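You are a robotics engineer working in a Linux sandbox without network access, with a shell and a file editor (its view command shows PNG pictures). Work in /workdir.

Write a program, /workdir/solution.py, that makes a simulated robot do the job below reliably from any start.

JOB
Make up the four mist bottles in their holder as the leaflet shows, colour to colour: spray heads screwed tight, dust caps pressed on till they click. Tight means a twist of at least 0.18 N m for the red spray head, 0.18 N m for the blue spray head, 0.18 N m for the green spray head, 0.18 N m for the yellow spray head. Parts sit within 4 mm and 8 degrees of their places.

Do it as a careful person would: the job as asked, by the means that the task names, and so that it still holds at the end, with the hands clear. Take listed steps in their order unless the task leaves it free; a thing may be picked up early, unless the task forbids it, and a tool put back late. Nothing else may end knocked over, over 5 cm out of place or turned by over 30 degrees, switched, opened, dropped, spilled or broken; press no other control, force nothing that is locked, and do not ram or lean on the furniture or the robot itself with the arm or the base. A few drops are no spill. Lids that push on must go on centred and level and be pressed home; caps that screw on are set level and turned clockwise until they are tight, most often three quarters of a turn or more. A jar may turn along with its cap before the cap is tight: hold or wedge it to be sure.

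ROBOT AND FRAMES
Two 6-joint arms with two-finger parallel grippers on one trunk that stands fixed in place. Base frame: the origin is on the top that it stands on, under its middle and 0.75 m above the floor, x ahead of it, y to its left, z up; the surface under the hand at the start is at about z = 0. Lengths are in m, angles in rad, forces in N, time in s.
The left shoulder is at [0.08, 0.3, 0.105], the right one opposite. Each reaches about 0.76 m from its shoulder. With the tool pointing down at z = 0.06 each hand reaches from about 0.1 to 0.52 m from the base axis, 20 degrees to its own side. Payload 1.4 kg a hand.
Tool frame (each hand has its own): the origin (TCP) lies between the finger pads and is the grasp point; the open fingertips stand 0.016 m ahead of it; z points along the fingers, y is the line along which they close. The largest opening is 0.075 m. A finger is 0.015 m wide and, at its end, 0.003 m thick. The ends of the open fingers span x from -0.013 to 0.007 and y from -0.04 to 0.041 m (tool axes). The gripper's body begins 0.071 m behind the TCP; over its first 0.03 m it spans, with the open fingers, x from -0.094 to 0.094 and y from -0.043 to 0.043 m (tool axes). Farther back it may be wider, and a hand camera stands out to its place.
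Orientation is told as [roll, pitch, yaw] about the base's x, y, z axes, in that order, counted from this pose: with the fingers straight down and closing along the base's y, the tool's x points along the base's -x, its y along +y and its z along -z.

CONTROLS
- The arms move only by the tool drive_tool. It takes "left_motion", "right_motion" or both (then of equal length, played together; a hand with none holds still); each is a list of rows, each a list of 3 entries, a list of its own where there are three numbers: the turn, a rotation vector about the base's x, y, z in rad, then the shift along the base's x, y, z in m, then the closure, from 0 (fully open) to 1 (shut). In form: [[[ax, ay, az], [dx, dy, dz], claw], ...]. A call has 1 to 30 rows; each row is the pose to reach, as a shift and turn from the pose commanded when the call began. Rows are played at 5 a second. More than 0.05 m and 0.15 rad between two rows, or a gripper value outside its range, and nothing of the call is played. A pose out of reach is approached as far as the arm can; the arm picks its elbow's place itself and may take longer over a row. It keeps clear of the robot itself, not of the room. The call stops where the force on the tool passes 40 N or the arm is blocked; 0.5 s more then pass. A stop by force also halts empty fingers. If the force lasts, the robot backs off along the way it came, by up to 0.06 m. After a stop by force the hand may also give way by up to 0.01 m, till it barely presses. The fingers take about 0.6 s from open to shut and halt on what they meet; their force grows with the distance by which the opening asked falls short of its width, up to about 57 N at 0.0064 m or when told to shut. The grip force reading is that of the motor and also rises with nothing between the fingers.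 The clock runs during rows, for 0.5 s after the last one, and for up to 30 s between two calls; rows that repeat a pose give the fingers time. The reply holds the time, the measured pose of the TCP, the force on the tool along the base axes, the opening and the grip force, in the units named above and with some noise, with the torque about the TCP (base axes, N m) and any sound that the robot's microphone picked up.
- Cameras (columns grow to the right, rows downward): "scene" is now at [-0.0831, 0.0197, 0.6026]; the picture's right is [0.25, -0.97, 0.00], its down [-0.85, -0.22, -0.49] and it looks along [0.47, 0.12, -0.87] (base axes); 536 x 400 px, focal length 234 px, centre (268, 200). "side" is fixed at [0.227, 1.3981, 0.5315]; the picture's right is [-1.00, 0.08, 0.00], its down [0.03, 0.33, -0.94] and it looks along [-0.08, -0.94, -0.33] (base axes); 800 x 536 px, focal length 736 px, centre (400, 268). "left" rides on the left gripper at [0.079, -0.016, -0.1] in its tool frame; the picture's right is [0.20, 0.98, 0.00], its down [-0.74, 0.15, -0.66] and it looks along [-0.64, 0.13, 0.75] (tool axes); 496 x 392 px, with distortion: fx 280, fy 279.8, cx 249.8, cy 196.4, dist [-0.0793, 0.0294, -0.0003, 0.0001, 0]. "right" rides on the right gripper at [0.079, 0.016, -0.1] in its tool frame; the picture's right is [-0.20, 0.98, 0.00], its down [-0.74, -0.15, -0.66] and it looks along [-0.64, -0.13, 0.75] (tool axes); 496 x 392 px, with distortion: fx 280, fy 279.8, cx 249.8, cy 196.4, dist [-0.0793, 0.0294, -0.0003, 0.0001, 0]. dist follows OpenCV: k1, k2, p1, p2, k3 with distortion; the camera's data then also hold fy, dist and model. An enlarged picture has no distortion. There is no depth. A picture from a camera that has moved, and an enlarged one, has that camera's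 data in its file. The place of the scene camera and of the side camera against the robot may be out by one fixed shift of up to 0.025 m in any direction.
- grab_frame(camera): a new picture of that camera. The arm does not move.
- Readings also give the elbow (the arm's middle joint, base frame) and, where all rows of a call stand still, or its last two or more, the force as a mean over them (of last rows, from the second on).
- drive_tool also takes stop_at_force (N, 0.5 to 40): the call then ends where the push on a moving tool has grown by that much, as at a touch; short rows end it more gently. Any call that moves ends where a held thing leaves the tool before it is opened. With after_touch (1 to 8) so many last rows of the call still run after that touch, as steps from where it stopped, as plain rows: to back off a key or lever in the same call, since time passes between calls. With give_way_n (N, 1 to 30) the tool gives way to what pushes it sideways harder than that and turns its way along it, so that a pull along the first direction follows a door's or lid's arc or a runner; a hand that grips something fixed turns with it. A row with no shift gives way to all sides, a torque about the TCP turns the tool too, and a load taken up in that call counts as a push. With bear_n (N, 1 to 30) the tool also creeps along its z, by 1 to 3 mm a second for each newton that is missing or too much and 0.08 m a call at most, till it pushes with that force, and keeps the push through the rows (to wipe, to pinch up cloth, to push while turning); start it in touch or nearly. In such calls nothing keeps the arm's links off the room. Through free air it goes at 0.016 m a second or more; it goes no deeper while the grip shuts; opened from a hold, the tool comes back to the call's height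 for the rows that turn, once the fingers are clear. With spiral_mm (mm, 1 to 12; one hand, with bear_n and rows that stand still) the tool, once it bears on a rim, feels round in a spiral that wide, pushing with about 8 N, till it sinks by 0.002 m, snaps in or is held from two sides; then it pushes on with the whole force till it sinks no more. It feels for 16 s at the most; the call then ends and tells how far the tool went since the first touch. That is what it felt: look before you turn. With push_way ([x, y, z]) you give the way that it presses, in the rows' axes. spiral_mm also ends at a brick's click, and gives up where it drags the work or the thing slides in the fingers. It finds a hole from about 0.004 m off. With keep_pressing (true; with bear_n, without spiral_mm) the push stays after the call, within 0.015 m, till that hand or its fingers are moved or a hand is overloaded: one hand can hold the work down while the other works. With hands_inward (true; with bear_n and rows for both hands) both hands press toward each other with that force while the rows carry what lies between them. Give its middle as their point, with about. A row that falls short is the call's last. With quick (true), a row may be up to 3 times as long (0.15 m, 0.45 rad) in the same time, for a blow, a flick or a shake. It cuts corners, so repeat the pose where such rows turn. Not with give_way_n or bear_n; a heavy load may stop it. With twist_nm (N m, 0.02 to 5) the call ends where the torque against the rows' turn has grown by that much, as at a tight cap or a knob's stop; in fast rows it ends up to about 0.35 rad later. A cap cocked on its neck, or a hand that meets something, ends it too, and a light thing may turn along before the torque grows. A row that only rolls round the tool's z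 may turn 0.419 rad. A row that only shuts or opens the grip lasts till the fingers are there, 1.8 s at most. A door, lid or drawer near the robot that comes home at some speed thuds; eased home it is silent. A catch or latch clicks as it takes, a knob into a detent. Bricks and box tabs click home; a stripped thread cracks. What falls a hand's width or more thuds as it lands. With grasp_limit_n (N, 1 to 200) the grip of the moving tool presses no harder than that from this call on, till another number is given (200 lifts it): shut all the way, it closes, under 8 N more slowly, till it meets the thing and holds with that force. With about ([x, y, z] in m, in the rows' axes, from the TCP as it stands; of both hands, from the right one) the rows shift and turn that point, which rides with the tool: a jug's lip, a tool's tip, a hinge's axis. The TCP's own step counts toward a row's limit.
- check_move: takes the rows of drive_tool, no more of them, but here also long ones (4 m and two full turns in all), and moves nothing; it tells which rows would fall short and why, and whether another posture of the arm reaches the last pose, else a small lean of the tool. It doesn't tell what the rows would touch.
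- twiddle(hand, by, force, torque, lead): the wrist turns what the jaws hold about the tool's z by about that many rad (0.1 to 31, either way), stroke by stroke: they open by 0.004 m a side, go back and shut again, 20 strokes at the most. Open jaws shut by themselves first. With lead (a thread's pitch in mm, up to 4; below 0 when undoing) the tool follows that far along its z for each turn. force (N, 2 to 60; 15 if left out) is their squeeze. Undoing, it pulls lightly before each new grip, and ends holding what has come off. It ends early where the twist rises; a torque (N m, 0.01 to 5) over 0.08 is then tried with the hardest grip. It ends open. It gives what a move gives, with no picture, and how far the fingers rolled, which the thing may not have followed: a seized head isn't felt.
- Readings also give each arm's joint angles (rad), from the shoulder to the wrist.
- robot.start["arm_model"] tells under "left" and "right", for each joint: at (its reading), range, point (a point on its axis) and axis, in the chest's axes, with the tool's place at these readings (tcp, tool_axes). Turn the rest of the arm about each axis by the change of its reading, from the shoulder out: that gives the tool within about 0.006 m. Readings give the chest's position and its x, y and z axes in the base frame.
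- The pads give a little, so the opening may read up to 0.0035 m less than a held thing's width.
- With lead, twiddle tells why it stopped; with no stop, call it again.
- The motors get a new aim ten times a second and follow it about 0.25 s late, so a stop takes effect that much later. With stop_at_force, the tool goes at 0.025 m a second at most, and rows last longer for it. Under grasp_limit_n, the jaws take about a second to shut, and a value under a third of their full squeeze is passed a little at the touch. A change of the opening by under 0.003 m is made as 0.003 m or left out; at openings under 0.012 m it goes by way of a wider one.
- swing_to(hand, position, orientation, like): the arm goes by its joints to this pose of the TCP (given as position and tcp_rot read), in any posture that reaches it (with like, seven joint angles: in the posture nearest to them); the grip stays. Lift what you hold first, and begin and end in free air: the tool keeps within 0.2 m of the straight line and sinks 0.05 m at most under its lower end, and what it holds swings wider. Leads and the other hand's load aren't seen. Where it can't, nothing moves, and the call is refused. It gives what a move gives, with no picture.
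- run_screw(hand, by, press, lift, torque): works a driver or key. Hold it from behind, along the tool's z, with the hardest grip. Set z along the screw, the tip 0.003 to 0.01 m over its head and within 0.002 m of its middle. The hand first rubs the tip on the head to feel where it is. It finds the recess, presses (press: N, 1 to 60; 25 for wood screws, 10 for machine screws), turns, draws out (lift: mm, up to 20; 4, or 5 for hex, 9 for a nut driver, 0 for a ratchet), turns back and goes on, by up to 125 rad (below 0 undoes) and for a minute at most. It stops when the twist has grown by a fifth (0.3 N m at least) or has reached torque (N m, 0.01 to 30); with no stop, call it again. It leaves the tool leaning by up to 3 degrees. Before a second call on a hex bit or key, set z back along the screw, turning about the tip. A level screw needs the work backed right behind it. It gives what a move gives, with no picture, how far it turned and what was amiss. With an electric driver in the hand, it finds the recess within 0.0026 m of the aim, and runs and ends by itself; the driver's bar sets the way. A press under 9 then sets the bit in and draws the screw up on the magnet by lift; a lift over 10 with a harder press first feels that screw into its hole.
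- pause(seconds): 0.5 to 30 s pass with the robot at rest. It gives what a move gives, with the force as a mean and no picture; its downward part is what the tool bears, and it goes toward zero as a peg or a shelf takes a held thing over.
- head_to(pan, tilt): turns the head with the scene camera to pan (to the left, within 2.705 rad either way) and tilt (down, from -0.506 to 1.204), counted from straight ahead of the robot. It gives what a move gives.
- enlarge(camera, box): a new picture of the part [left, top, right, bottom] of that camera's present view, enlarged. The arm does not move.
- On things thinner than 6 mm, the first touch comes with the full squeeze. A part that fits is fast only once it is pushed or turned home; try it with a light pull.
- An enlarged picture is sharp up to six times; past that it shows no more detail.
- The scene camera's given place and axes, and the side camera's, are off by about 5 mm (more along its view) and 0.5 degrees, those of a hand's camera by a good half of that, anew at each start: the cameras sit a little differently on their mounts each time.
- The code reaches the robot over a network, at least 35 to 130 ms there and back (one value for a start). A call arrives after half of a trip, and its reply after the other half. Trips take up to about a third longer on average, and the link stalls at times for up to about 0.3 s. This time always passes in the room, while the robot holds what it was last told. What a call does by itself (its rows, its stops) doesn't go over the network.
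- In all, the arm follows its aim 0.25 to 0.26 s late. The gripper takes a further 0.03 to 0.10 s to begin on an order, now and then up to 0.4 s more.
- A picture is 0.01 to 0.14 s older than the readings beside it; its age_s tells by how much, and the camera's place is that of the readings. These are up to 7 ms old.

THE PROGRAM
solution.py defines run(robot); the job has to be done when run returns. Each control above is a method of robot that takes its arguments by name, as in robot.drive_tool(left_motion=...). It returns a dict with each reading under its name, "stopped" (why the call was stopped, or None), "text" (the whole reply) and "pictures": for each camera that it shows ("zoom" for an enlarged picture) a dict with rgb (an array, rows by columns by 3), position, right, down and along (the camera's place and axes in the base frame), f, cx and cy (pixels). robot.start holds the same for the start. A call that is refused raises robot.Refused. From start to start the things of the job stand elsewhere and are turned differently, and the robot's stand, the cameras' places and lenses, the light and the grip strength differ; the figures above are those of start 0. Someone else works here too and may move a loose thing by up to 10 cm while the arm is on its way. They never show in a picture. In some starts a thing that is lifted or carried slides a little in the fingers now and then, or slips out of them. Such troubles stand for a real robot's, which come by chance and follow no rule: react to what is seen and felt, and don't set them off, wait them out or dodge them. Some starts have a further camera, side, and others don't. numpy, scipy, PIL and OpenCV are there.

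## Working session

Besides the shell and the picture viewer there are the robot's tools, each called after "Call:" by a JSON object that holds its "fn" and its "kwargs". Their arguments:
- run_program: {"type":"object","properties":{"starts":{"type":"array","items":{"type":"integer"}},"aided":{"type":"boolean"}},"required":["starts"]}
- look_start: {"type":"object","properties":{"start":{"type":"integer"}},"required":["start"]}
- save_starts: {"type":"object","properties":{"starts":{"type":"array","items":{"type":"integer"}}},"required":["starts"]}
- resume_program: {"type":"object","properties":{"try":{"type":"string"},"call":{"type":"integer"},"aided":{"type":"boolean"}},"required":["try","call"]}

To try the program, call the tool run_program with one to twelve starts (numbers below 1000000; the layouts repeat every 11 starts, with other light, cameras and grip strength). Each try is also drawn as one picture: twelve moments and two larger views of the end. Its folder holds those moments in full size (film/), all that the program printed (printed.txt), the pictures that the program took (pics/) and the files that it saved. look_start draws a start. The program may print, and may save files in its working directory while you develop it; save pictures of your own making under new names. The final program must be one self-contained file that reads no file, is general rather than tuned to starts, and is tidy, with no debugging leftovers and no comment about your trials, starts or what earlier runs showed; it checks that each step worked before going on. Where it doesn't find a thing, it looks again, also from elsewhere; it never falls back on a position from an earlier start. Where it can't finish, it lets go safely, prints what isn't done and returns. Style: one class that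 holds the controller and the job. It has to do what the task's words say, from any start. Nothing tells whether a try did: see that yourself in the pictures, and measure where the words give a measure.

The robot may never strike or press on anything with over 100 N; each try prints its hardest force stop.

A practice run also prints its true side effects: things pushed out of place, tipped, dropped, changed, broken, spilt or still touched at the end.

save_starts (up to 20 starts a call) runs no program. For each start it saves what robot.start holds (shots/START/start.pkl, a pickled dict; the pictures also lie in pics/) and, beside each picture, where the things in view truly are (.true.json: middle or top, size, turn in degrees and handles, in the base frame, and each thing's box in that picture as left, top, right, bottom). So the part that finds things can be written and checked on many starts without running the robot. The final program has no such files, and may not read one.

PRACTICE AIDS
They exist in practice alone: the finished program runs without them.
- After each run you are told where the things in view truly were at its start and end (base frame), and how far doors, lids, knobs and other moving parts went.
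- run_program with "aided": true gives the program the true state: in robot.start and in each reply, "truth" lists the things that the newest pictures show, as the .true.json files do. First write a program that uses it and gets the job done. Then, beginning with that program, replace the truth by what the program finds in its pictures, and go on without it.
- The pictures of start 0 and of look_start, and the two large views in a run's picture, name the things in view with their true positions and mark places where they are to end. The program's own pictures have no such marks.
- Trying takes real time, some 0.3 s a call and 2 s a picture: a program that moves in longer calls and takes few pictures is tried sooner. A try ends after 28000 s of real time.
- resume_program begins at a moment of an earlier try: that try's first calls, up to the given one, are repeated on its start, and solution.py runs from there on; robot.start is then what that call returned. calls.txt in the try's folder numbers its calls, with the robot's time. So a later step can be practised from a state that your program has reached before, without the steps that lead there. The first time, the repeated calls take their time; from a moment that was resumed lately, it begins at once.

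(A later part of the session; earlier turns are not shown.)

View /tmp/a.png

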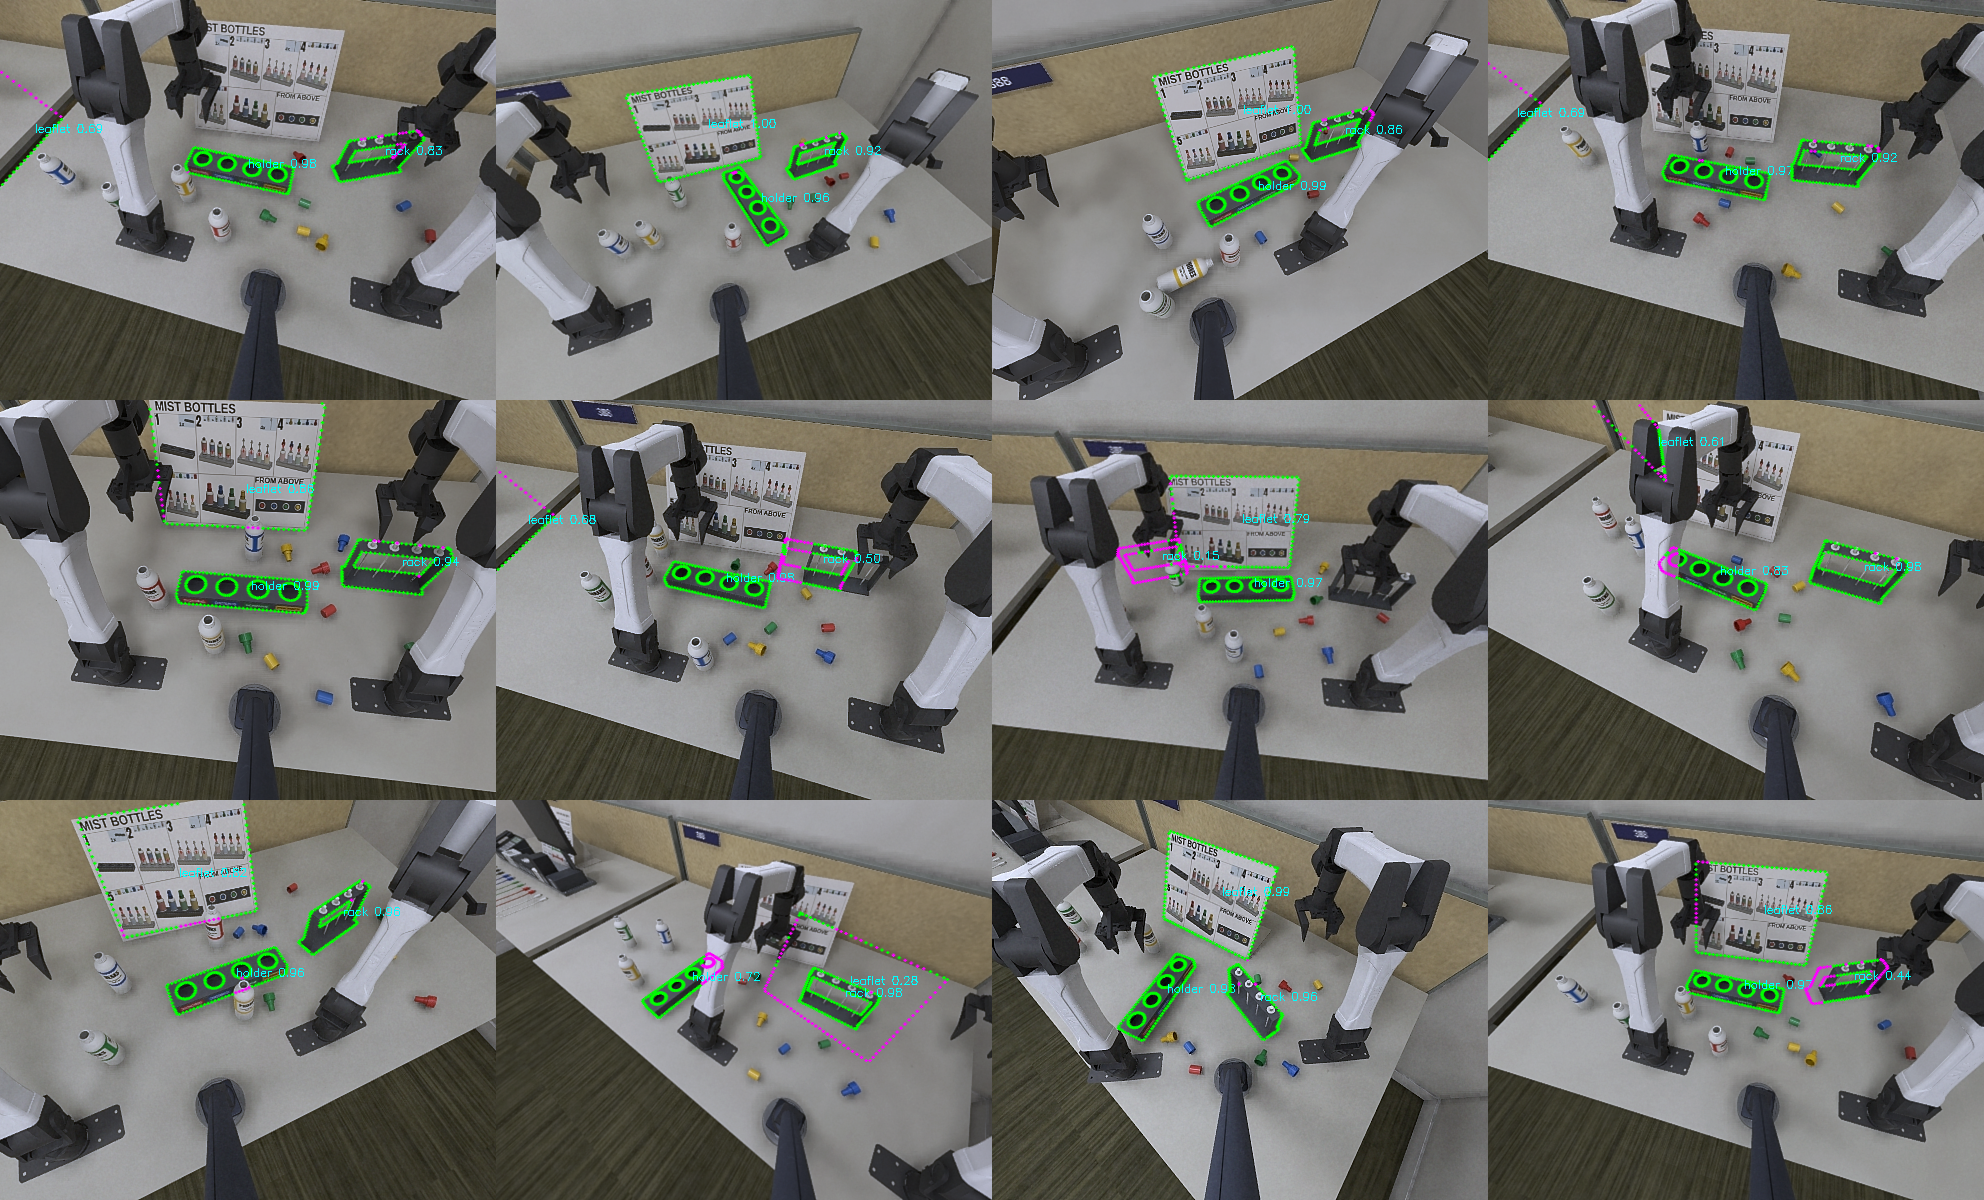

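```bash
cd /workdir; ls; ls src dev runs; cat src/a_head.py
```

```text
dev
kin0.py
mont.py
pics
runs
shots
show_layouts.py
solution.py
src
start0
dev:
D.pkl
X4.pkl
blobfit.py
boxfit.py
build.py
cal4.py
core.py
e1.py
e10.py
e11.py
e12.py
e13.py
e2.py
e3.py
e4.py
e5.py
e6.py
e7.py
e8.py
e9.py
fingercal.py
grid.py
kin.py
lay.py
modelfit.py
mv.py
refit.py
shapecal.py
t1.py
t2.py
t3.py
t4.py
tools.py

runs:
002_start8
003_start9
004_start4
005_start4
006_start4
007_start4
008_start4
009_start4
010_start4
011_start4
012_start4
013_start4
014_start4
015_start4
016_start4
017_start4
018_start4
019_start4
020_start4
022_start32
022_start35
022_start39

src:
a2_const.py
a_head.py
b_vision.py
c_est.py
"""Makes up four mist bottles in their holder: bottles, dip tubes, spray heads, dust caps.

One Kalman filter holds the errors of both arms and of the cameras together with the pose of
every thing.  It is fed by fitting the outlines of the things to enlarged pictures.  Grips and
paths are chosen with the arms' own kinematics and a model of what stands on the table.
Poses are 4 x 4 matrices; a round part has its z along its axis, from its foot or open end up.
"""
import functools
import itertools
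import math
from types import SimpleNamespace as Record

import cv2
import numpy as np
from scipy.sparse.csgraph import dijkstra
from scipy.spatial import ConvexHull
from scipy.spatial.transform import Rotation

X, Y, Z = np.eye(3)


# ---------------------------------------------------------------- poses

def pose(place=(0, 0, 0), axes=np.eye(3)):
    place, axes = np.asarray(place, float), np.asarray(axes, float)
    result = np.zeros(np.broadcast_shapes(place.shape[:-1], axes.shape[:-2]) + (4, 4))
    result[..., :3, :3], result[..., :3, 3], result[..., 3, 3] = axes, place, 1
    return result


def turn(axis, angle):
    """Rotation about the x (0), y (1) or z (2) axis by one angle or many."""
    result = pose(np.zeros(np.shape(angle) + (3,)))
    i, j = (axis + 1) % 3, (axis + 2) % 3
    result[..., i, i] = result[..., j, j] = np.cos(angle)
    result[..., j, i], result[..., i, j] = np.sin(angle), -np.sin(angle)
    return result


def inverse(frame):
    back = np.swapaxes(frame[..., :3, :3], -1, -2)
    return pose(-(back @ frame[..., :3, 3:])[..., 0], back)


def carry(frame, points):
    return points @ np.swapaxes(frame[..., :3, :3], -1, -2) + frame[..., None, :3, 3]


def nudged(frame, step):
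    """The frame shifted by step[:3] and turned about its own origin by step[3:]."""
    return pose(frame[:3, 3] + step[:3], Rotation.from_rotvec(step[3:]).as_matrix() @ frame[:3, :3])


def between(start, end):
    """The step that nudges start into end."""
    spin = Rotation.from_matrix(end[:3, :3] @ start[:3, :3].T).as_rotvec()
    return np.r_[end[:3, 3] - start[:3, 3], spin]


def unit(vectors):
    return vectors / (np.linalg.norm(vectors, axis=-1, keepdims=True) + 1e-12)


def lever(arm):
    """Maps a small shift and turn at one point to that at a point `arm` away."""
    result = np.eye(6)
    result[:3, 3:] = np.cross(arm, np.eye(3))
    return result


def twice(axes):
    return np.kron(np.eye(2), axes)


def angle_between(a, b):
    return math.acos(np.clip(unit(a) @ unit(b), -1, 1))


# ---------------------------------------------------------------- the arms

DOWN = turn(1, math.pi)
AXES = (2, 1, 1, 1, 0, 2)
LINKS = pose([(0, 0, 0), (0.02, 0, 0), (0, 0, 0.264), (-0.06, 0, 0.245), (0, 0, 0.074), (0, 0, 0)])
TOOL = pose((0.044, 0, 0.1663))
UPPER_ARM, FOREARM, FOREARM_BEND = 0.264, math.hypot(0.06, 0.245), math.atan2(0.06, 0.245)
LOWEST = np.array([-2.58, -1.536, 0.035, -1.536, -1.536, -2.06])
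HIGHEST = np.array([2.58, 2.06, 3.054, 1.536, 1.536, 2.06])
STIFFNESS = np.array([80, 80, 80, 10, 10, 10])
MASSES = ((1, 1.5, (0, 0, 0.132)), (2, 1.0, (-0.03, 0, 0.122)), (3, 0.45, (0, 0, 0.037)),
          (3, 0.35, (0, 0, 0.074)), (5, 0.7, (0.005, 0, 0.07)))
CAMERA_MOUNTS = {"left": nudged(pose(), np.array([0.0786, -0.0163, -0.0996, -0.5995, -0.4882, 1.3039])),
                 "right": nudged(pose(), np.array([0.0786, 0.0163, -0.0996, -0.5154, -0.6323, 1.6898]))}


def link_frames(base, joints):
    """Frames of the six links and of the tool, for one set of joint angles or many."""
    joints = np.asarray(joints, float)
    frames = [pose(base)]
    for index, axis in enumerate(AXES):
        frames.append(frames[-1] @ LINKS[index] @ turn(axis, joints[..., index]))
    return np.stack(frames[1:] + [frames[-1] @ TOOL], axis=-3)


def tool_pose(base, joints):
    return link_frames(base, joints)[..., 6, :, :]


def solve_joints(base, tool):
    """Elbow-up joint angles for tool poses; not a number where the arm is too short."""
    x, y, z = np.moveaxis((tool @ inverse(TOOL))[..., :3, 3] - base, -1, 0)
    swing = np.arctan2(y, x)
    wrist = turn(2, -swing) @ tool
    pitch = (np.arctan2(wrist[..., 0, 2], wrist[..., 2, 2]) + math.pi / 2) % math.tau - math.pi / 2
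    out, up = np.hypot(x, y) - 0.02 - 0.074 * np.sin(pitch), z - 0.074 * np.cos(pitch)
    cosine = (out ** 2 + up ** 2 - UPPER_ARM ** 2 - FOREARM ** 2) / (2 * UPPER_ARM * FOREARM)
    bend = np.arccos(np.where(abs(cosine) <= 1, cosine, np.nan))
    shoulder = np.arctan2(out, up) - np.arctan2(FOREARM * np.sin(bend), UPPER_ARM + FOREARM * cosine)
    elbow = bend + FOREARM_BEND
    return np.stack([swing, shoulder, elbow, pitch - shoulder - elbow,
                     np.arcsin(np.clip(-wrist[..., 1, 2], -1, 1)),
                     np.arctan2(wrist[..., 1, 0], wrist[..., 1, 1])], axis=-1)


def joint_room(joints):
    """Angle left to the nearest joint limit, a stretched elbow or a wrist over the arm's base."""
    shoulder, elbow, pitch = np.moveaxis(np.cumsum(joints[..., 1:4], axis=-1), -1, 0)
    out = 0.02 + UPPER_ARM * np.sin(shoulder) + FOREARM * np.sin(elbow - FOREARM_BEND)
    room = np.minimum(joints - LOWEST, HIGHEST - joints).min(axis=-1)
    room = np.minimum(room, (joints[..., 2] - FOREARM_BEND - 0.25) / 2)
    return np.nan_to_num(np.minimum(room, (out + 0.074 * np.sin(pitch) - 0.055) * 5), nan=-1)


def joint_axes(frames):
    return np.stack([frames[..., index, :3, axis] for index, axis in enumerate(AXES)], axis=-2)


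def jacobian(frames, point):
    axes = joint_axes(frames)
    return np.hstack([np.cross(axes, point - frames[:6, :3, 3]), axes]).T


def weight_torques(frames):
    axes, torques = joint_axes(frames), np.zeros(frames.shape[:-3] + (6,))
    for link, mass, centre in MASSES:
        reach = carry(frames[..., link, :, :], np.array([centre])) - frames[..., :link + 1, :3, 3]
        torques[..., :link + 1] += (np.cross(reach, -9.81 * mass * Z) * axes[..., :link + 1, :]).sum(-1)
    return torques


# ---------------------------------------------------------------- shapes

TINT, DARK, PLAIN = range(3)    # inside an edge: the thing's colour, darker, or just different
FACETS = 32
AROUND = np.c_[turn(2, np.arange(FACETS) * math.tau / FACETS)[:, :3, 0]]


def spaced(a, b, step):
    count = max(1, round(np.linalg.norm(b - a) / step))
    return a + np.outer((np.arange(count) + 0.5) / count, b - a)


def edge_rows(points, along, face, other_face, outward, tone, marked):
    columns = [np.broadcast_to(column, points.shape) for column in (points, along, face, other_face, outward)]
    return np.hstack(columns + [np.tile([tone, marked], (len(points), 1))])


def solid(corners, tone=None, step=0.01, round_=False):
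    """A convex piece: its planes, its bounds, points on its skin and the edges of its outline."""
    corners = np.asarray(corners, float)
    hull = ConvexHull(corners)
    edges, skin = [np.zeros((0, 17))], [corners]
    for face, (triangle, neighbours) in enumerate(zip(hull.simplices, hull.neighbors)):
        for index, other in enumerate(neighbours):
            a, b = corners[np.delete(triangle, index)]
            normals = hull.equations[[face, other], :3]
            if tone is not None and face < other and normals[0] @ normals[1] < 0.9999:
                edges.append(edge_rows(spaced(a, b, step), unit(b - a), *normals, unit(normals.sum(0)), tone, 0))
        a, b, c = corners[triangle]
        count = math.ceil(max(np.linalg.norm([b - a, c - a, c - b], axis=1)) / step * 1.5)
        mix = np.array([(i, j) for i in range(count + 1) for j in range(count + 1 - i)]) / count
        skin.append(a + mix @ [b - a, c - a])
    skin = np.vstack(skin)
    skin = skin[np.unique(np.round(skin / step), axis=0, return_index=True)[1]]
    planes = hull.equations[np.unique(hull.equations.round(5) + 0.0, axis=0, return_index=True)[1]]
    return Record(planes=np.resize(planes, (FACETS + 2, 4)), edges=np.vstack(edges), round=round_,
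                  skin=skin if round_ else np.vstack([corners, skin]),
                  middle=(corners.max(0) + corners.min(0)) / 2, half=np.ptp(corners, axis=0) / 2)


def block(xs, ys, zs, tone=None, step=0.01):
    return solid(list(itertools.product(xs, ys, zs)), tone, step)


def lathe(spans, tone=None, step=0.01, centre=(0, 0, 0)):
    """Solids of revolution from spans (lower z, lower radius, upper z, upper radius) in mm."""
    return [solid(np.vstack([AROUND * r0 + z0 * Z, AROUND * r1 + z1 * Z]) / 1000 + centre, tone, step, True)
            for z0, r0, z1, r1 in spans]


def ring(centre, radius, face, outward, tone):
    """A drawn circle on a face; face and outward are given as (radial, axial)."""
    face, outward = (radial * AROUND + axial * Z for radial, axial in (face, outward))
    return edge_rows(centre + radius * AROUND, np.cross(Z, AROUND), face, face, outward, tone, 1)


def shape(solids, marks=()):
    low = np.min([each.middle - each.half for each in solids], axis=0)
    high = np.max([each.middle + each.half for each in solids], axis=0)
    return Record(solids=solids, planes=np.array([each.planes for each in solids]),
                  edges=np.vstack([each.edges for each in solids] + list(marks)),
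                  middle=(low + high) / 2, radius=np.linalg.norm(high - low) / 2)


COLOURS = ("red", "blue", "green", "yellow")    # the holder's holes in the leaflet's order
HOLES = np.outer(np.arange(4) - 1.5, 0.078 * X)
SLOTS = np.outer(np.arange(4) - 1.5, 0.048 * X)
HOLDER_TOP, RACK_TOP = 0.039, 0.127
SHAPES = {
    "bottle": shape(
        lathe([(0, 19.7, 3.3, 23), (3.3, 23, 104, 23), (104, 23, 110.7, 21.1), (110.7, 21.1, 121, 10.4),
               (121, 10.4, 123, 10.4), (123, 11, 135, 11)], PLAIN, 0.005),
        [ring(0.102 * Z, 0.0232, (1, 0), (0, 1), TINT), ring(0.042 * Z, 0.0232, (1, 0), (0, -1), TINT),
         ring(0.135 * Z, 0.0084, (0, 1), (1, 0), DARK)]),
    "tube": shape(
        lathe([(0, 2, 104.7, 2)], PLAIN, 0.004)
        + lathe([(104.7, 3.6, 110.3, 6.3), (110.3, 6.3, 116, 6.8), (116, 10.5, 117.7, 10.5), (117.7, 4.9, 131.6, 4.9)],
                PLAIN, 0.003)),
    "head": shape(lathe([(0, 15, 16, 15), (16, 15, 17.4, 13.6), (17.4, 9.3, 25.1, 9.3), (25.1, 7.5, 43.4, 7.4)],
                        TINT, 0.0025)),
    "cap": shape(lathe([(0, 11.7, 29.3, 11.5), (29.3, 11.5, 30, 10.8)], TINT, 0.0025)),
    "holder": shape(
        [block((-0.1593, 0.1593), (-0.0363, 0.0363), (0, HOLDER_TOP), DARK)],
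        [ring(hole + HOLDER_TOP * Z, 0.0247, (0, 1), (1, 0), DARK) for hole in HOLES]),
    "rack": shape(
        [block((-0.0995, 0.0995), (-0.03, 0.03), (0, 0.005), DARK),
         block((-0.0995, 0.0995), (-0.016, 0.016), (RACK_TOP - 0.005, RACK_TOP), DARK)]
        + [block((0.0936 * end, 0.0995 * end), (-0.016, 0.016), (0, RACK_TOP), DARK) for end in (-1, 1)]),
    "leaflet": shape([block((-0.2115, 0.2115), (0, 0.002), (0, 0.303), PLAIN, 0.015)]),
}

# Sections of a finger from its tip to its root, in mm: z, x of its back edge, y of its inner and outer face.
FINGER = ((15.4, -4.8, 0, 2.8), (4.5, -14.4, 0, 4.7), (-9.8, -27.3, 0.6, 7.25), (-18.2, -35, 1.2, 10),
          (-42, -56.6, 2.7, 20.1), (-55, -94, 3, 33), (-71, -94, 3, 33))


def finger(side, gap=0.0, steps=(0.004, 0.007, 0.009, 0.012, 0.018, 0.018)):
    sections = [np.array(list(itertools.product((back, 5.9), (side * inner, side * outer), (z,)))) / 1000
                + side * gap / 2 * Y for z, back, inner, outer in FINGER]
    return [solid(np.vstack([a, b]), DARK, step) for a, b, step in zip(sections, sections[1:], steps)]


FINGERS = {side: shape(finger(side)) for side in (-1, 1)}
SHAPES["jaws"] = shape(finger(-1, 0.075, [0.003] * 4) + finger(1, 0.075, [0.003] * 4))
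```

```bash
cd /workdir; cat src/a2_const.py src/b_vision.py
```

```text
PALM = shape([block((-0.094, 0.008), (-0.046, 0.046), (-0.09, -0.071), step=0.018)]
             + lathe([(-140, 32, -90, 32), (-200, 40, -140, 40)], step=0.02, centre=(-0.044, 0, 0)))
HAND_CAMERAS = {side: shape([block((0.074, 0.1), (-0.018 * side - 0.013, -0.018 * side + 0.013), (-0.122, -0.096)),
                             solid(list(itertools.product((-0.02,), (-0.008, 0.008), (-0.15, -0.13)))
                                   + list(itertools.product((0.078,), (-0.018 * side - 0.005, -0.018 * side + 0.005),
                                                            (-0.122, -0.11))), step=0.015)])
                for side in (-1, 1)}
LIMBS = ((0, shape(lathe([(-105, 50, 42, 50)], step=0.03))),
         (1, shape([block((-0.035, 0.035), (-0.042, 0.042), (-0.035, 0.3), step=0.03)])),
         (2, shape([block((-0.095, 0.02), (-0.04, 0.04), (-0.02, 0.06), step=0.03),
                    block((-0.095, -0.025), (-0.038, 0.038), (0.06, 0.28), step=0.03)])),
         (3, shape([block((-0.065, 0.04), (-0.04, 0.04), (-0.03, 0.11), step=0.03)])))
FIXTURES = ([(shape(lathe([(0, 46, 70, 46)])), pose()),
             (shape([block((-0.025, 0.025), (-0.022, 0.022), (0, 0.43))]), pose(0.05 * Z) @ turn(1, -0.29))]
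            + [(shape([block((-0.036, 0.036), (-0.1, 0.1), (0, 0.006))]), pose((0.06, y, 0))) for y in (-0.3, 0.3)])


def arm_shapes(side, gap):
    """An arm's shapes from the fingers back, as (link, shape, frame in that link)."""
    return ([(6, FINGERS[each], pose(each * gap / 2 * Y)) for each in (-1, 1)]
            + [(6, PALM, pose()), (6, HAND_CAMERAS[side], pose())]
            + [(link, form, pose()) for link, form in LIMBS[::-1]])


NAMES = {"bottle": "mist bottle", "tube": "dip tube", "head": "spray head", "cap": "dust cap",
         "holder": "bottle holder", "rack": "tube rack", "leaflet": "leaflet"}
DRIFT = np.array([0.002, 0.002, 0.002, 0.003, 0.003, 0.003])    # joint errors that change with the posture
SAG = (0, 0.003, 0.005, 0.005, 0.005, 0.005)    # rad of unread bending for each N m
FIT_FLOOR = np.array([0.0002] * 3 + [0.004] * 3)    # no single fit is trusted beyond this


# ---------------------------------------------------------------- pictures

HUES = {"red": (0, 14), "blue": (218, 12), "green": (132, 22), "yellow": (43, 10)}    # middle, half width
PALEST = {"red": 0.35, "blue": 0.36, "green": 0.3, "yellow": 0.47}


def white_balance(rgb):
    pixels = rgb.reshape(-1, 3).astype(np.float32)
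    top = pixels.max(1)
    greyish = (top > np.percentile(top, 45)) & (np.ptp(pixels, axis=1) < 0.36 * top)
    return 150 / np.median(pixels[greyish] if greyish.sum() > 500 else pixels + 1, axis=0)


def camera_pose(picture):
    axes = np.array([picture["right"], picture["down"], picture["along"]]).T
    return pose(picture["position"], Rotation.from_matrix(axes).as_matrix())


def project(view, points):
    local = (points - view.pose[:3, 3]) @ view.pose[:3, :3]
    return local[..., :2] / np.maximum(local[..., 2:], 1e-3) * view.f + view.centre


def in_frame(view, pixels, border=3):
    return ((pixels > border) & (pixels < np.array(view.rgb.shape[1::-1]) - 1 - border)).all(-1)


def on_level(view, pixels, height):
    """Where the rays through these pixels meet a level plane."""
    rays = np.c_[(np.atleast_2d(pixels) - view.centre) / view.f, np.ones(len(np.atleast_2d(pixels)))]
    rays = rays @ view.pose[:3, :3].T
    return view.pose[:3, 3] + rays * (height - view.pose[2, 3]) / np.minimum(rays[:, 2:], -1e-3)


def sample(image, pixels):
    flat = pixels.astype(np.float32).reshape(-1, pixels.shape[-2], 2)
    values = cv2.remap(image, flat, None, cv2.INTER_LINEAR, borderMode=cv2.BORDER_REPLICATE)
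    return values.reshape(pixels.shape[:-1] + image.shape[2:])


def layer(view, colour=None):
    """How much of a colour each pixel holds, or its brightness."""
    if colour not in view.layers:
        if colour is None:
            view.layers[colour] = view.rgb.mean(2)
        else:
            hue, saturation, value = cv2.split(cv2.cvtColor(view.rgb, cv2.COLOR_RGB2HSV))
            off = abs((hue - HUES[colour][0] + 180) % 360 - 180) - HUES[colour][1]
            view.layers[colour] = saturation * value * np.clip(1 - off / 12, 0, 1)
    return view.layers[colour]


def colour_mask(view, colour):
    return layer(view, colour) > PALEST[colour] * (view.rgb.max(2) + 10)


def slopes(view, colour, tone, shrink):
    """The picture's gradient at a coarser scale, saturating at unit length."""
    key = (colour if tone == TINT else None, tone, shrink)
    if key not in view.layers:
        image = cv2.resize(layer(view, key[0]), None, fx=1 / shrink, fy=1 / shrink, interpolation=cv2.INTER_AREA)
        image = cv2.GaussianBlur(image, (0, 0), 0.9)
        slope = np.dstack([cv2.Sobel(image, -1, *order, scale=1 / 8) for order in ((1, 0), (0, 1))])
        view.layers[key] = slope / np.sqrt((slope ** 2).sum(2, keepdims=True) + (6, 5, 2)[tone] ** 2)
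    return view.layers[key]


def pierce(planes, eye, targets):
    """For each target and convex solid, the share of the way from the eye at which the ray enters."""
    rates = np.tensordot(targets - eye, planes[..., :3], (1, 2))
    crossings = -(planes[..., :3] @ eye + planes[..., 3]) / np.where(rates == 0, 1e-12, rates)
    enter = np.where(rates < 0, crossings, -np.inf).max(-1)
    leave = np.where(rates >= 0, crossings, np.inf).min(-1)
    return np.where((enter < leave) & (enter > 0), enter, np.inf)


def outline(view, form, frame, screens):
    """The rows of a shape's edges that should show in this view, with `screens` in the way."""
    eye = inverse(frame)[:3] @ view.pose[:, 3]
    edges = form.edges
    sight = unit(eye - edges[:, :3])
    facing = (edges[:, 6:9] * sight).sum(1), (edges[:, 9:12] * sight).sum(1)
    edges = edges[np.where(edges[:, 16] > 0, facing[0] > 0.25, facing[0] * facing[1] < 0)]
    edges = edges[in_frame(view, project(view, carry(frame, edges[:, :3])))]
    points, marked = edges[:, :3], edges[:, 16] > 0
    across = unit(np.cross(edges[:, 3:6], points - eye))
    across *= np.sign((across * edges[:, 12:15]).sum(1, keepdims=True))
    shown = np.linalg.norm(np.cross(edges[:, 3:6], unit(points - eye)), axis=1) > 0.15
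    probes = np.where(marked[:, None], points + 0.0005 * edges[:, 6:9], points + 0.0004 * across)
    shown &= pierce(form.planes, eye, probes).min(1) > np.where(marked, 1, 10)
    if len(screens):
        for side in (-0.001, 0.001):
            probes = carry(frame, points + side * across + ~marked[:, None] * 0.004 * unit(eye - points))
            shown &= pierce(screens, view.pose[:3, 3], probes).min(1) > 1
    return edges[shown]


def trace(view, edges, frame):
    """Pixels of edge points, their outward normals, and how a step of the frame moves them."""
    points = carry(frame, edges[:, :3])
    pixels = project(view, points)
    along, outward = (project(view, carry(frame, edges[:, :3] + 1e-4 * edges[:, k:k + 3])) - pixels for k in (3, 12))
    normals = unit(along[:, ::-1] * (1, -1))
    normals *= np.sign((normals * outward).sum(1, keepdims=True))
    local = (points - view.pose[:3, 3]) @ view.pose[:3, :3]
    pull = np.c_[normals, -(normals * local[:, :2]).sum(1) / local[:, 2]] * view.f / local[:, 2:]
    pull = pull @ view.pose[:3, :3].T
    return pixels, normals, np.hstack([pull, np.cross(points - frame[:3, 3], pull)])


def best_shift(view, colour, edges, pixels, normals, spread, shrink):
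    """The shift in pixels that lays an outline best on the picture, and its score from 0 to 1."""
    reach = np.minimum(np.ceil(3 * np.sqrt(np.diag(spread)) / shrink), 45).astype(int) + 1
    shifts = np.stack(np.meshgrid(*(np.arange(-r, r + 1) for r in reach)), axis=-1)
    score = np.zeros(shifts.shape[:2], np.float32)
    weights = np.where(edges[:, 15] == TINT, 2.0, 1.0)
    for tone in np.unique(edges[:, 15]).astype(int):
        chosen = edges[:, 15] == tone
        field = np.pad(slopes(view, colour, tone, shrink), [(reach[1], reach[1] + 2), (reach[0], reach[0] + 2), (0, 0)])
        columns, rows = np.round((pixels[chosen] + 0.5) / shrink - 0.5).astype(int).clip(0).T
        windows = np.lib.stride_tricks.sliding_window_view(field, score.shape, (0, 1))[rows, columns]
        agree = np.einsum("nk,nkij->nij", normals[chosen].astype(np.float32), windows)
        if tone == PLAIN:
            agree = 2 * agree ** 2 - (windows ** 2).sum(1)
        else:
            agree *= abs(agree) * (-1 if tone == TINT else 1)
        score += np.tensordot(weights[chosen] / weights.sum(), agree, 1)
    odds = np.einsum("ijk,kl,ijl->ij", shifts, np.linalg.inv(spread / shrink ** 2 + np.eye(2)), shifts)
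    best = np.unravel_index(np.argmax(score - 0.012 * odds), score.shape)
    return shifts[best] * shrink, float(score[best])


def find_edges(view, colour, edges, pixels, normals, reach):
    """Offsets along the normals to the likeliest edges within reach, and how clear each is."""
    span = math.ceil(reach.max()) + 1
    steps = np.arange(-span - 1, span + 2)
    lines = pixels[:, None] + steps[:, None] * normals[:, None]
    lines = np.stack([lines + k * normals[:, None, ::-1] * (1, -1) for k in (-2, -1, 0, 1, 2)])
    change = np.gradient(sample(view.rgb, lines).mean(0), axis=1)[:, 1:-1]
    strength = np.sqrt((change ** 2).mean(2))
    tones = edges[:, 15:16]
    if (tones == TINT).any():
        fading = -np.gradient(sample(layer(view, colour), lines).mean(0), axis=1)[:, 1:-1].clip(None, 0)
        strength = np.where(tones == TINT, 0.7 * fading + strength * np.clip(fading / 4, 0.15, 0.7), strength)
    strength = np.where(tones == DARK, change.mean(2).clip(0), strength)
    before, middle, after = strength[:, :-2], strength[:, 1:-1], strength[:, 2:]
    offsets = steps[2:-2] + (after - before) / np.maximum(2 * (2 * middle - before - after), 1e-6)
    clarity = np.where((middle >= before) & (middle > after), 1 - np.exp(-(middle / view.grain[tones.astype(int)]) ** 2), 0)
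    appeal = clarity * middle ** 0.5 * np.exp(-2 * (offsets / reach[:, None]) ** 2)
    pick = np.arange(len(pixels)), appeal.argmax(1)
    return np.where(appeal[pick] > 0, offsets[pick], 0), np.where(appeal[pick] > 0, clarity[pick], 0)


def rough_fit(view, colour, edges, frame, doubt):
    """Tries shifts, and turns where they matter; gives a step, its score and the doubt left."""
    edges = edges[::len(edges) // 120 + 1]
    middle = carry(frame, edges[:, :3]).mean(0)
    drift = np.array([project(view, middle + 1e-4 * axis) - project(view, middle) for axis in np.eye(3)]).T / 1e-4
    drift = drift @ lever(middle - frame[:3, 3])[:3]
    spread = drift @ doubt @ drift.T + np.eye(2) * 0.25
    gain = doubt @ drift.T @ np.linalg.inv(spread)
    rest = doubt - gain @ drift @ doubt
    pull = trace(view, edges, frame)[2]
    sizes, ways = np.linalg.eigh(pull @ rest @ pull.T / len(pull))
    sizes = np.sqrt(sizes.clip(1e-9))
    way = rest @ pull.T @ ways[:, -1] / sizes[-1] / math.sqrt(len(pull))
    shrink = int(np.clip(max(math.sqrt(np.diag(spread).max()) / 14, sizes[-1] / 3, sizes[-2] / 1.2), 1, 8))
    count = min(int(2.4 * sizes[-1] / shrink), 7)
    tries = []
    for share in np.linspace(-2.6, 2.6, 2 * count + 1) if count > 1 else [0]:
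        pixels, normals, _ = trace(view, edges, nudged(frame, share * way))
        inside = in_frame(view, pixels)
        if inside.sum() >= 5:
            shift, score = best_shift(view, colour, edges[inside], pixels[inside], normals[inside], spread, shrink)
            tries.append((score * inside.mean() - 0.012 * share ** 2, share * way + gain @ shift))
    score, step = max(tries, key=lambda each: each[0], default=(0, np.zeros(6)))
    return step, score, rest - np.outer(way, way) * (1 - (1.3 / count) ** 2 if count > 1 else 0), shrink


def fit(view, form, colour, frame, doubt, screens):
    """Fits a shape to a view, starting from a frame whose error has the covariance `doubt`."""
    edges = outline(view, form, frame, screens)
    if len(edges) < 10:
        return None
    scale = view.f / max((carry(frame, edges[:, :3]).mean(0) - view.pose[:3, 3]) @ view.pose[:3, 2], 0.02)
    step, _, rest, shrink = rough_fit(view, colour, edges, frame, doubt)
    bias, prior = 0.0, np.linalg.inv(doubt + 1e-10 * np.eye(6))
    noise = math.hypot(0.45, 0.00012 * scale)
    for round_ in range(7):
        if round_ in (0, 3):
            edges = outline(view, form, nudged(frame, step), screens)
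            if len(edges) < 10:
                return None
        pixels, normals, pull = trace(view, edges, nudged(frame, step))
        loose = np.sqrt(np.einsum("ni,ij,nj->n", pull, rest, pull).clip(0))
        width = 1.5 * noise + np.minimum(loose + shrink, 8) * 0.5 ** round_
        offsets, clarity = find_edges(view, colour, edges, pixels, normals, 2 * width + 1)
        pull = np.c_[pull, edges[:, 16] == 0]
        misses = offsets - bias * pull[:, 6]
        weights = clarity / (1 + (misses / width) ** 2) ** 2 * min(1, 40 / len(edges)) / noise ** 2
        information = (pull.T * weights) @ pull + np.diag([0] * 6 + [1 / (0.6 * noise) ** 2])
        evidence = (pull.T * weights) @ (offsets + pull[:, :6] @ step)
        solution = np.linalg.solve(information + np.pad(prior, (0, 1)), evidence)
        step, bias = solution[:6], solution[6]
    share = information[:6, 6] / information[6, 6]
    good = clarity * np.exp(-0.5 * (misses / (2 * noise)) ** 2)
    return Record(frame=nudged(frame, step), step=step, edges=edges, misses=misses, good=good, scale=scale,
                  quality=float(np.average(good, weights=np.where(edges[:, 15] == TINT, 2, 1))),
                  surprise=float(step @ prior @ step), evidence=evidence[:6] - share * evidence[6],
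                  information=information[:6, :6] - np.outer(share, information[6, :6]))


def bar(start, end, count, brightness):
    return np.c_[np.linspace(start, end, count) / 1000, np.full(count, brightness)]


# Points on the large things, in mm, with their brightness against one another.
PATTERNS = {
    "holder": np.vstack([bar((-117, y, 39), (117, y, 39), 4, -1) for y in (-10, 0, 10)]
                        + [bar((-150, 0, 39), (150, 0, 39), 5, 0)] * 2
                        + [bar((-150, y, 39), (150, y, 39), 9, 0) for y in (-29, 29)]
                        + [bar((-150, y, 20), (150, y, 20), 6, 1) for y in (-65, 65)]
                        + [bar((-190, 0, 20), (190, 0, 20), 2, 1)] * 2),
    "rack": np.vstack([bar((-72, y, 129), (72, y, 129), 4, 1) for y in (-4, 0, 4)]
                      + [bar((-92, y, 127), (92, y, 127), 5, 0) for y in (-9, 0, 9)]),
    "leaflet": np.vstack([bar((-195, 0, 287), (-15, 0, 287), 6, 0.5), bar((30, 0, 287), (195, 0, 287), 5, 1),
                          bar((-195, 0, 237), (195, 0, 237), 9, 1), bar((-185, 0, 192), (-125, 0, 192), 4, 0),
                          bar((-85, 0, 172), (185, 0, 172), 7, 0.5), bar((-195, 0, 147), (195, 0, 147), 9, 1),
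                          bar((65, 0, 100), (195, 0, 100), 4, 1), bar((60, 0, 62), (190, 0, 62), 9, 0.1),
                          bar((-80, 0, 45), (30, 0, 45), 6, 0), bar((-195, 0, 14), (195, 0, 14), 9, 1)]),
}


def scan(view, pattern, rest, cell, keep=3):
    """The places on the table where a pattern of light and dark matches best."""
    points, wanted = carry(rest, pattern[:, :3]), unit(pattern[:, 3] - pattern[:, 3].mean())
    rim = math.ceil(np.linalg.norm(points[:, :2], axis=1).max() / cell)
    xs, ys = (np.arange(round(a / cell) - rim, round(b / cell) + rim) * cell for a, b in ((-0.15, 0.8), (-0.9, 0.9)))
    image = np.log(cv2.GaussianBlur(layer(view), (0, 0), max(0.6, 0.5 * cell * view.f)) + 15)
    levels = {}
    for height in np.unique(points[:, 2]):
        pixels = project(view, np.stack(np.broadcast_arrays(xs[:, None], ys, height), axis=-1))
        levels[height] = np.where(in_frame(view, pixels), sample(image, pixels), np.float32(math.log(160)))
    size, peaks = (len(xs) - 2 * rim, len(ys) - 2 * rim), []
    for yaw in np.linspace(0, math.tau, round(math.tau * rim / 1.5), endpoint=False):
        offsets = np.round(carry(turn(2, yaw), points)[:, :2] / cell).astype(int) + rim
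        values = np.array([levels[z][i:i + size[0], j:j + size[1]] for (i, j), z in zip(offsets, points[:, 2])])
        match = np.tensordot(wanted.astype(np.float32), values, 1) / np.sqrt(len(values) * (values.var(0) + 0.15 ** 2))
        i, j = np.unravel_index(match.argmax(), size)
        peaks.append((match[i, j], pose((xs[i + rim], ys[j + rim], 0)) @ turn(2, yaw) @ rest))
    found = []
    for match, frame in sorted(peaks, key=lambda peak: -peak[0]):
        if len(found) < keep and all(np.linalg.norm(frame[:3, 3] - other[:3, 3]) > 0.03 for _, other in found):
            found.append((match, frame))
    return found


def blobs(view, colour, least):
    """The patches of a colour, largest first, as arrays of pixels."""
    count, labels, stats, _ = cv2.connectedComponentsWithStats(colour_mask(view, colour).astype(np.uint8))
    order = [index for index in np.argsort(-stats[:, 4]) if index and stats[index, 4] >= least]
    return [np.argwhere(labels == index)[:, ::-1].astype(float) for index in order]


def bore_hint(view, frame, screens):
    """Above zero where a cap's shade says that its open end is at the frame's origin."""
    for sign, height in ((1, 0.0), (-1, 0.03)):
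        centre = carry(frame, np.array([height * Z]))[0]
        sight = view.pose[:3, 3] - centre
        facing = -sign * unit(sight) @ frame[:3, 2]
        if facing > 0.2 and facing * view.f / np.linalg.norm(sight) > 350:
            inner, rim = (carry(frame, AROUND * radius + height * Z) for radius in (0.005, 0.0108))
            hidden = len(screens) and (pierce(screens, view.pose[:3, 3], inner) < 0.99).any()
            if not hidden and in_frame(view, project(view, rim)).all():
                inner, rim = (sample(view.rgb, project(view, points)).max(1) for points in (inner, rim))
                return sign * facing * np.clip(4 * (0.86 - np.median(inner) / np.percentile(rim, 75)), -1, 1)
    return 0.0
```

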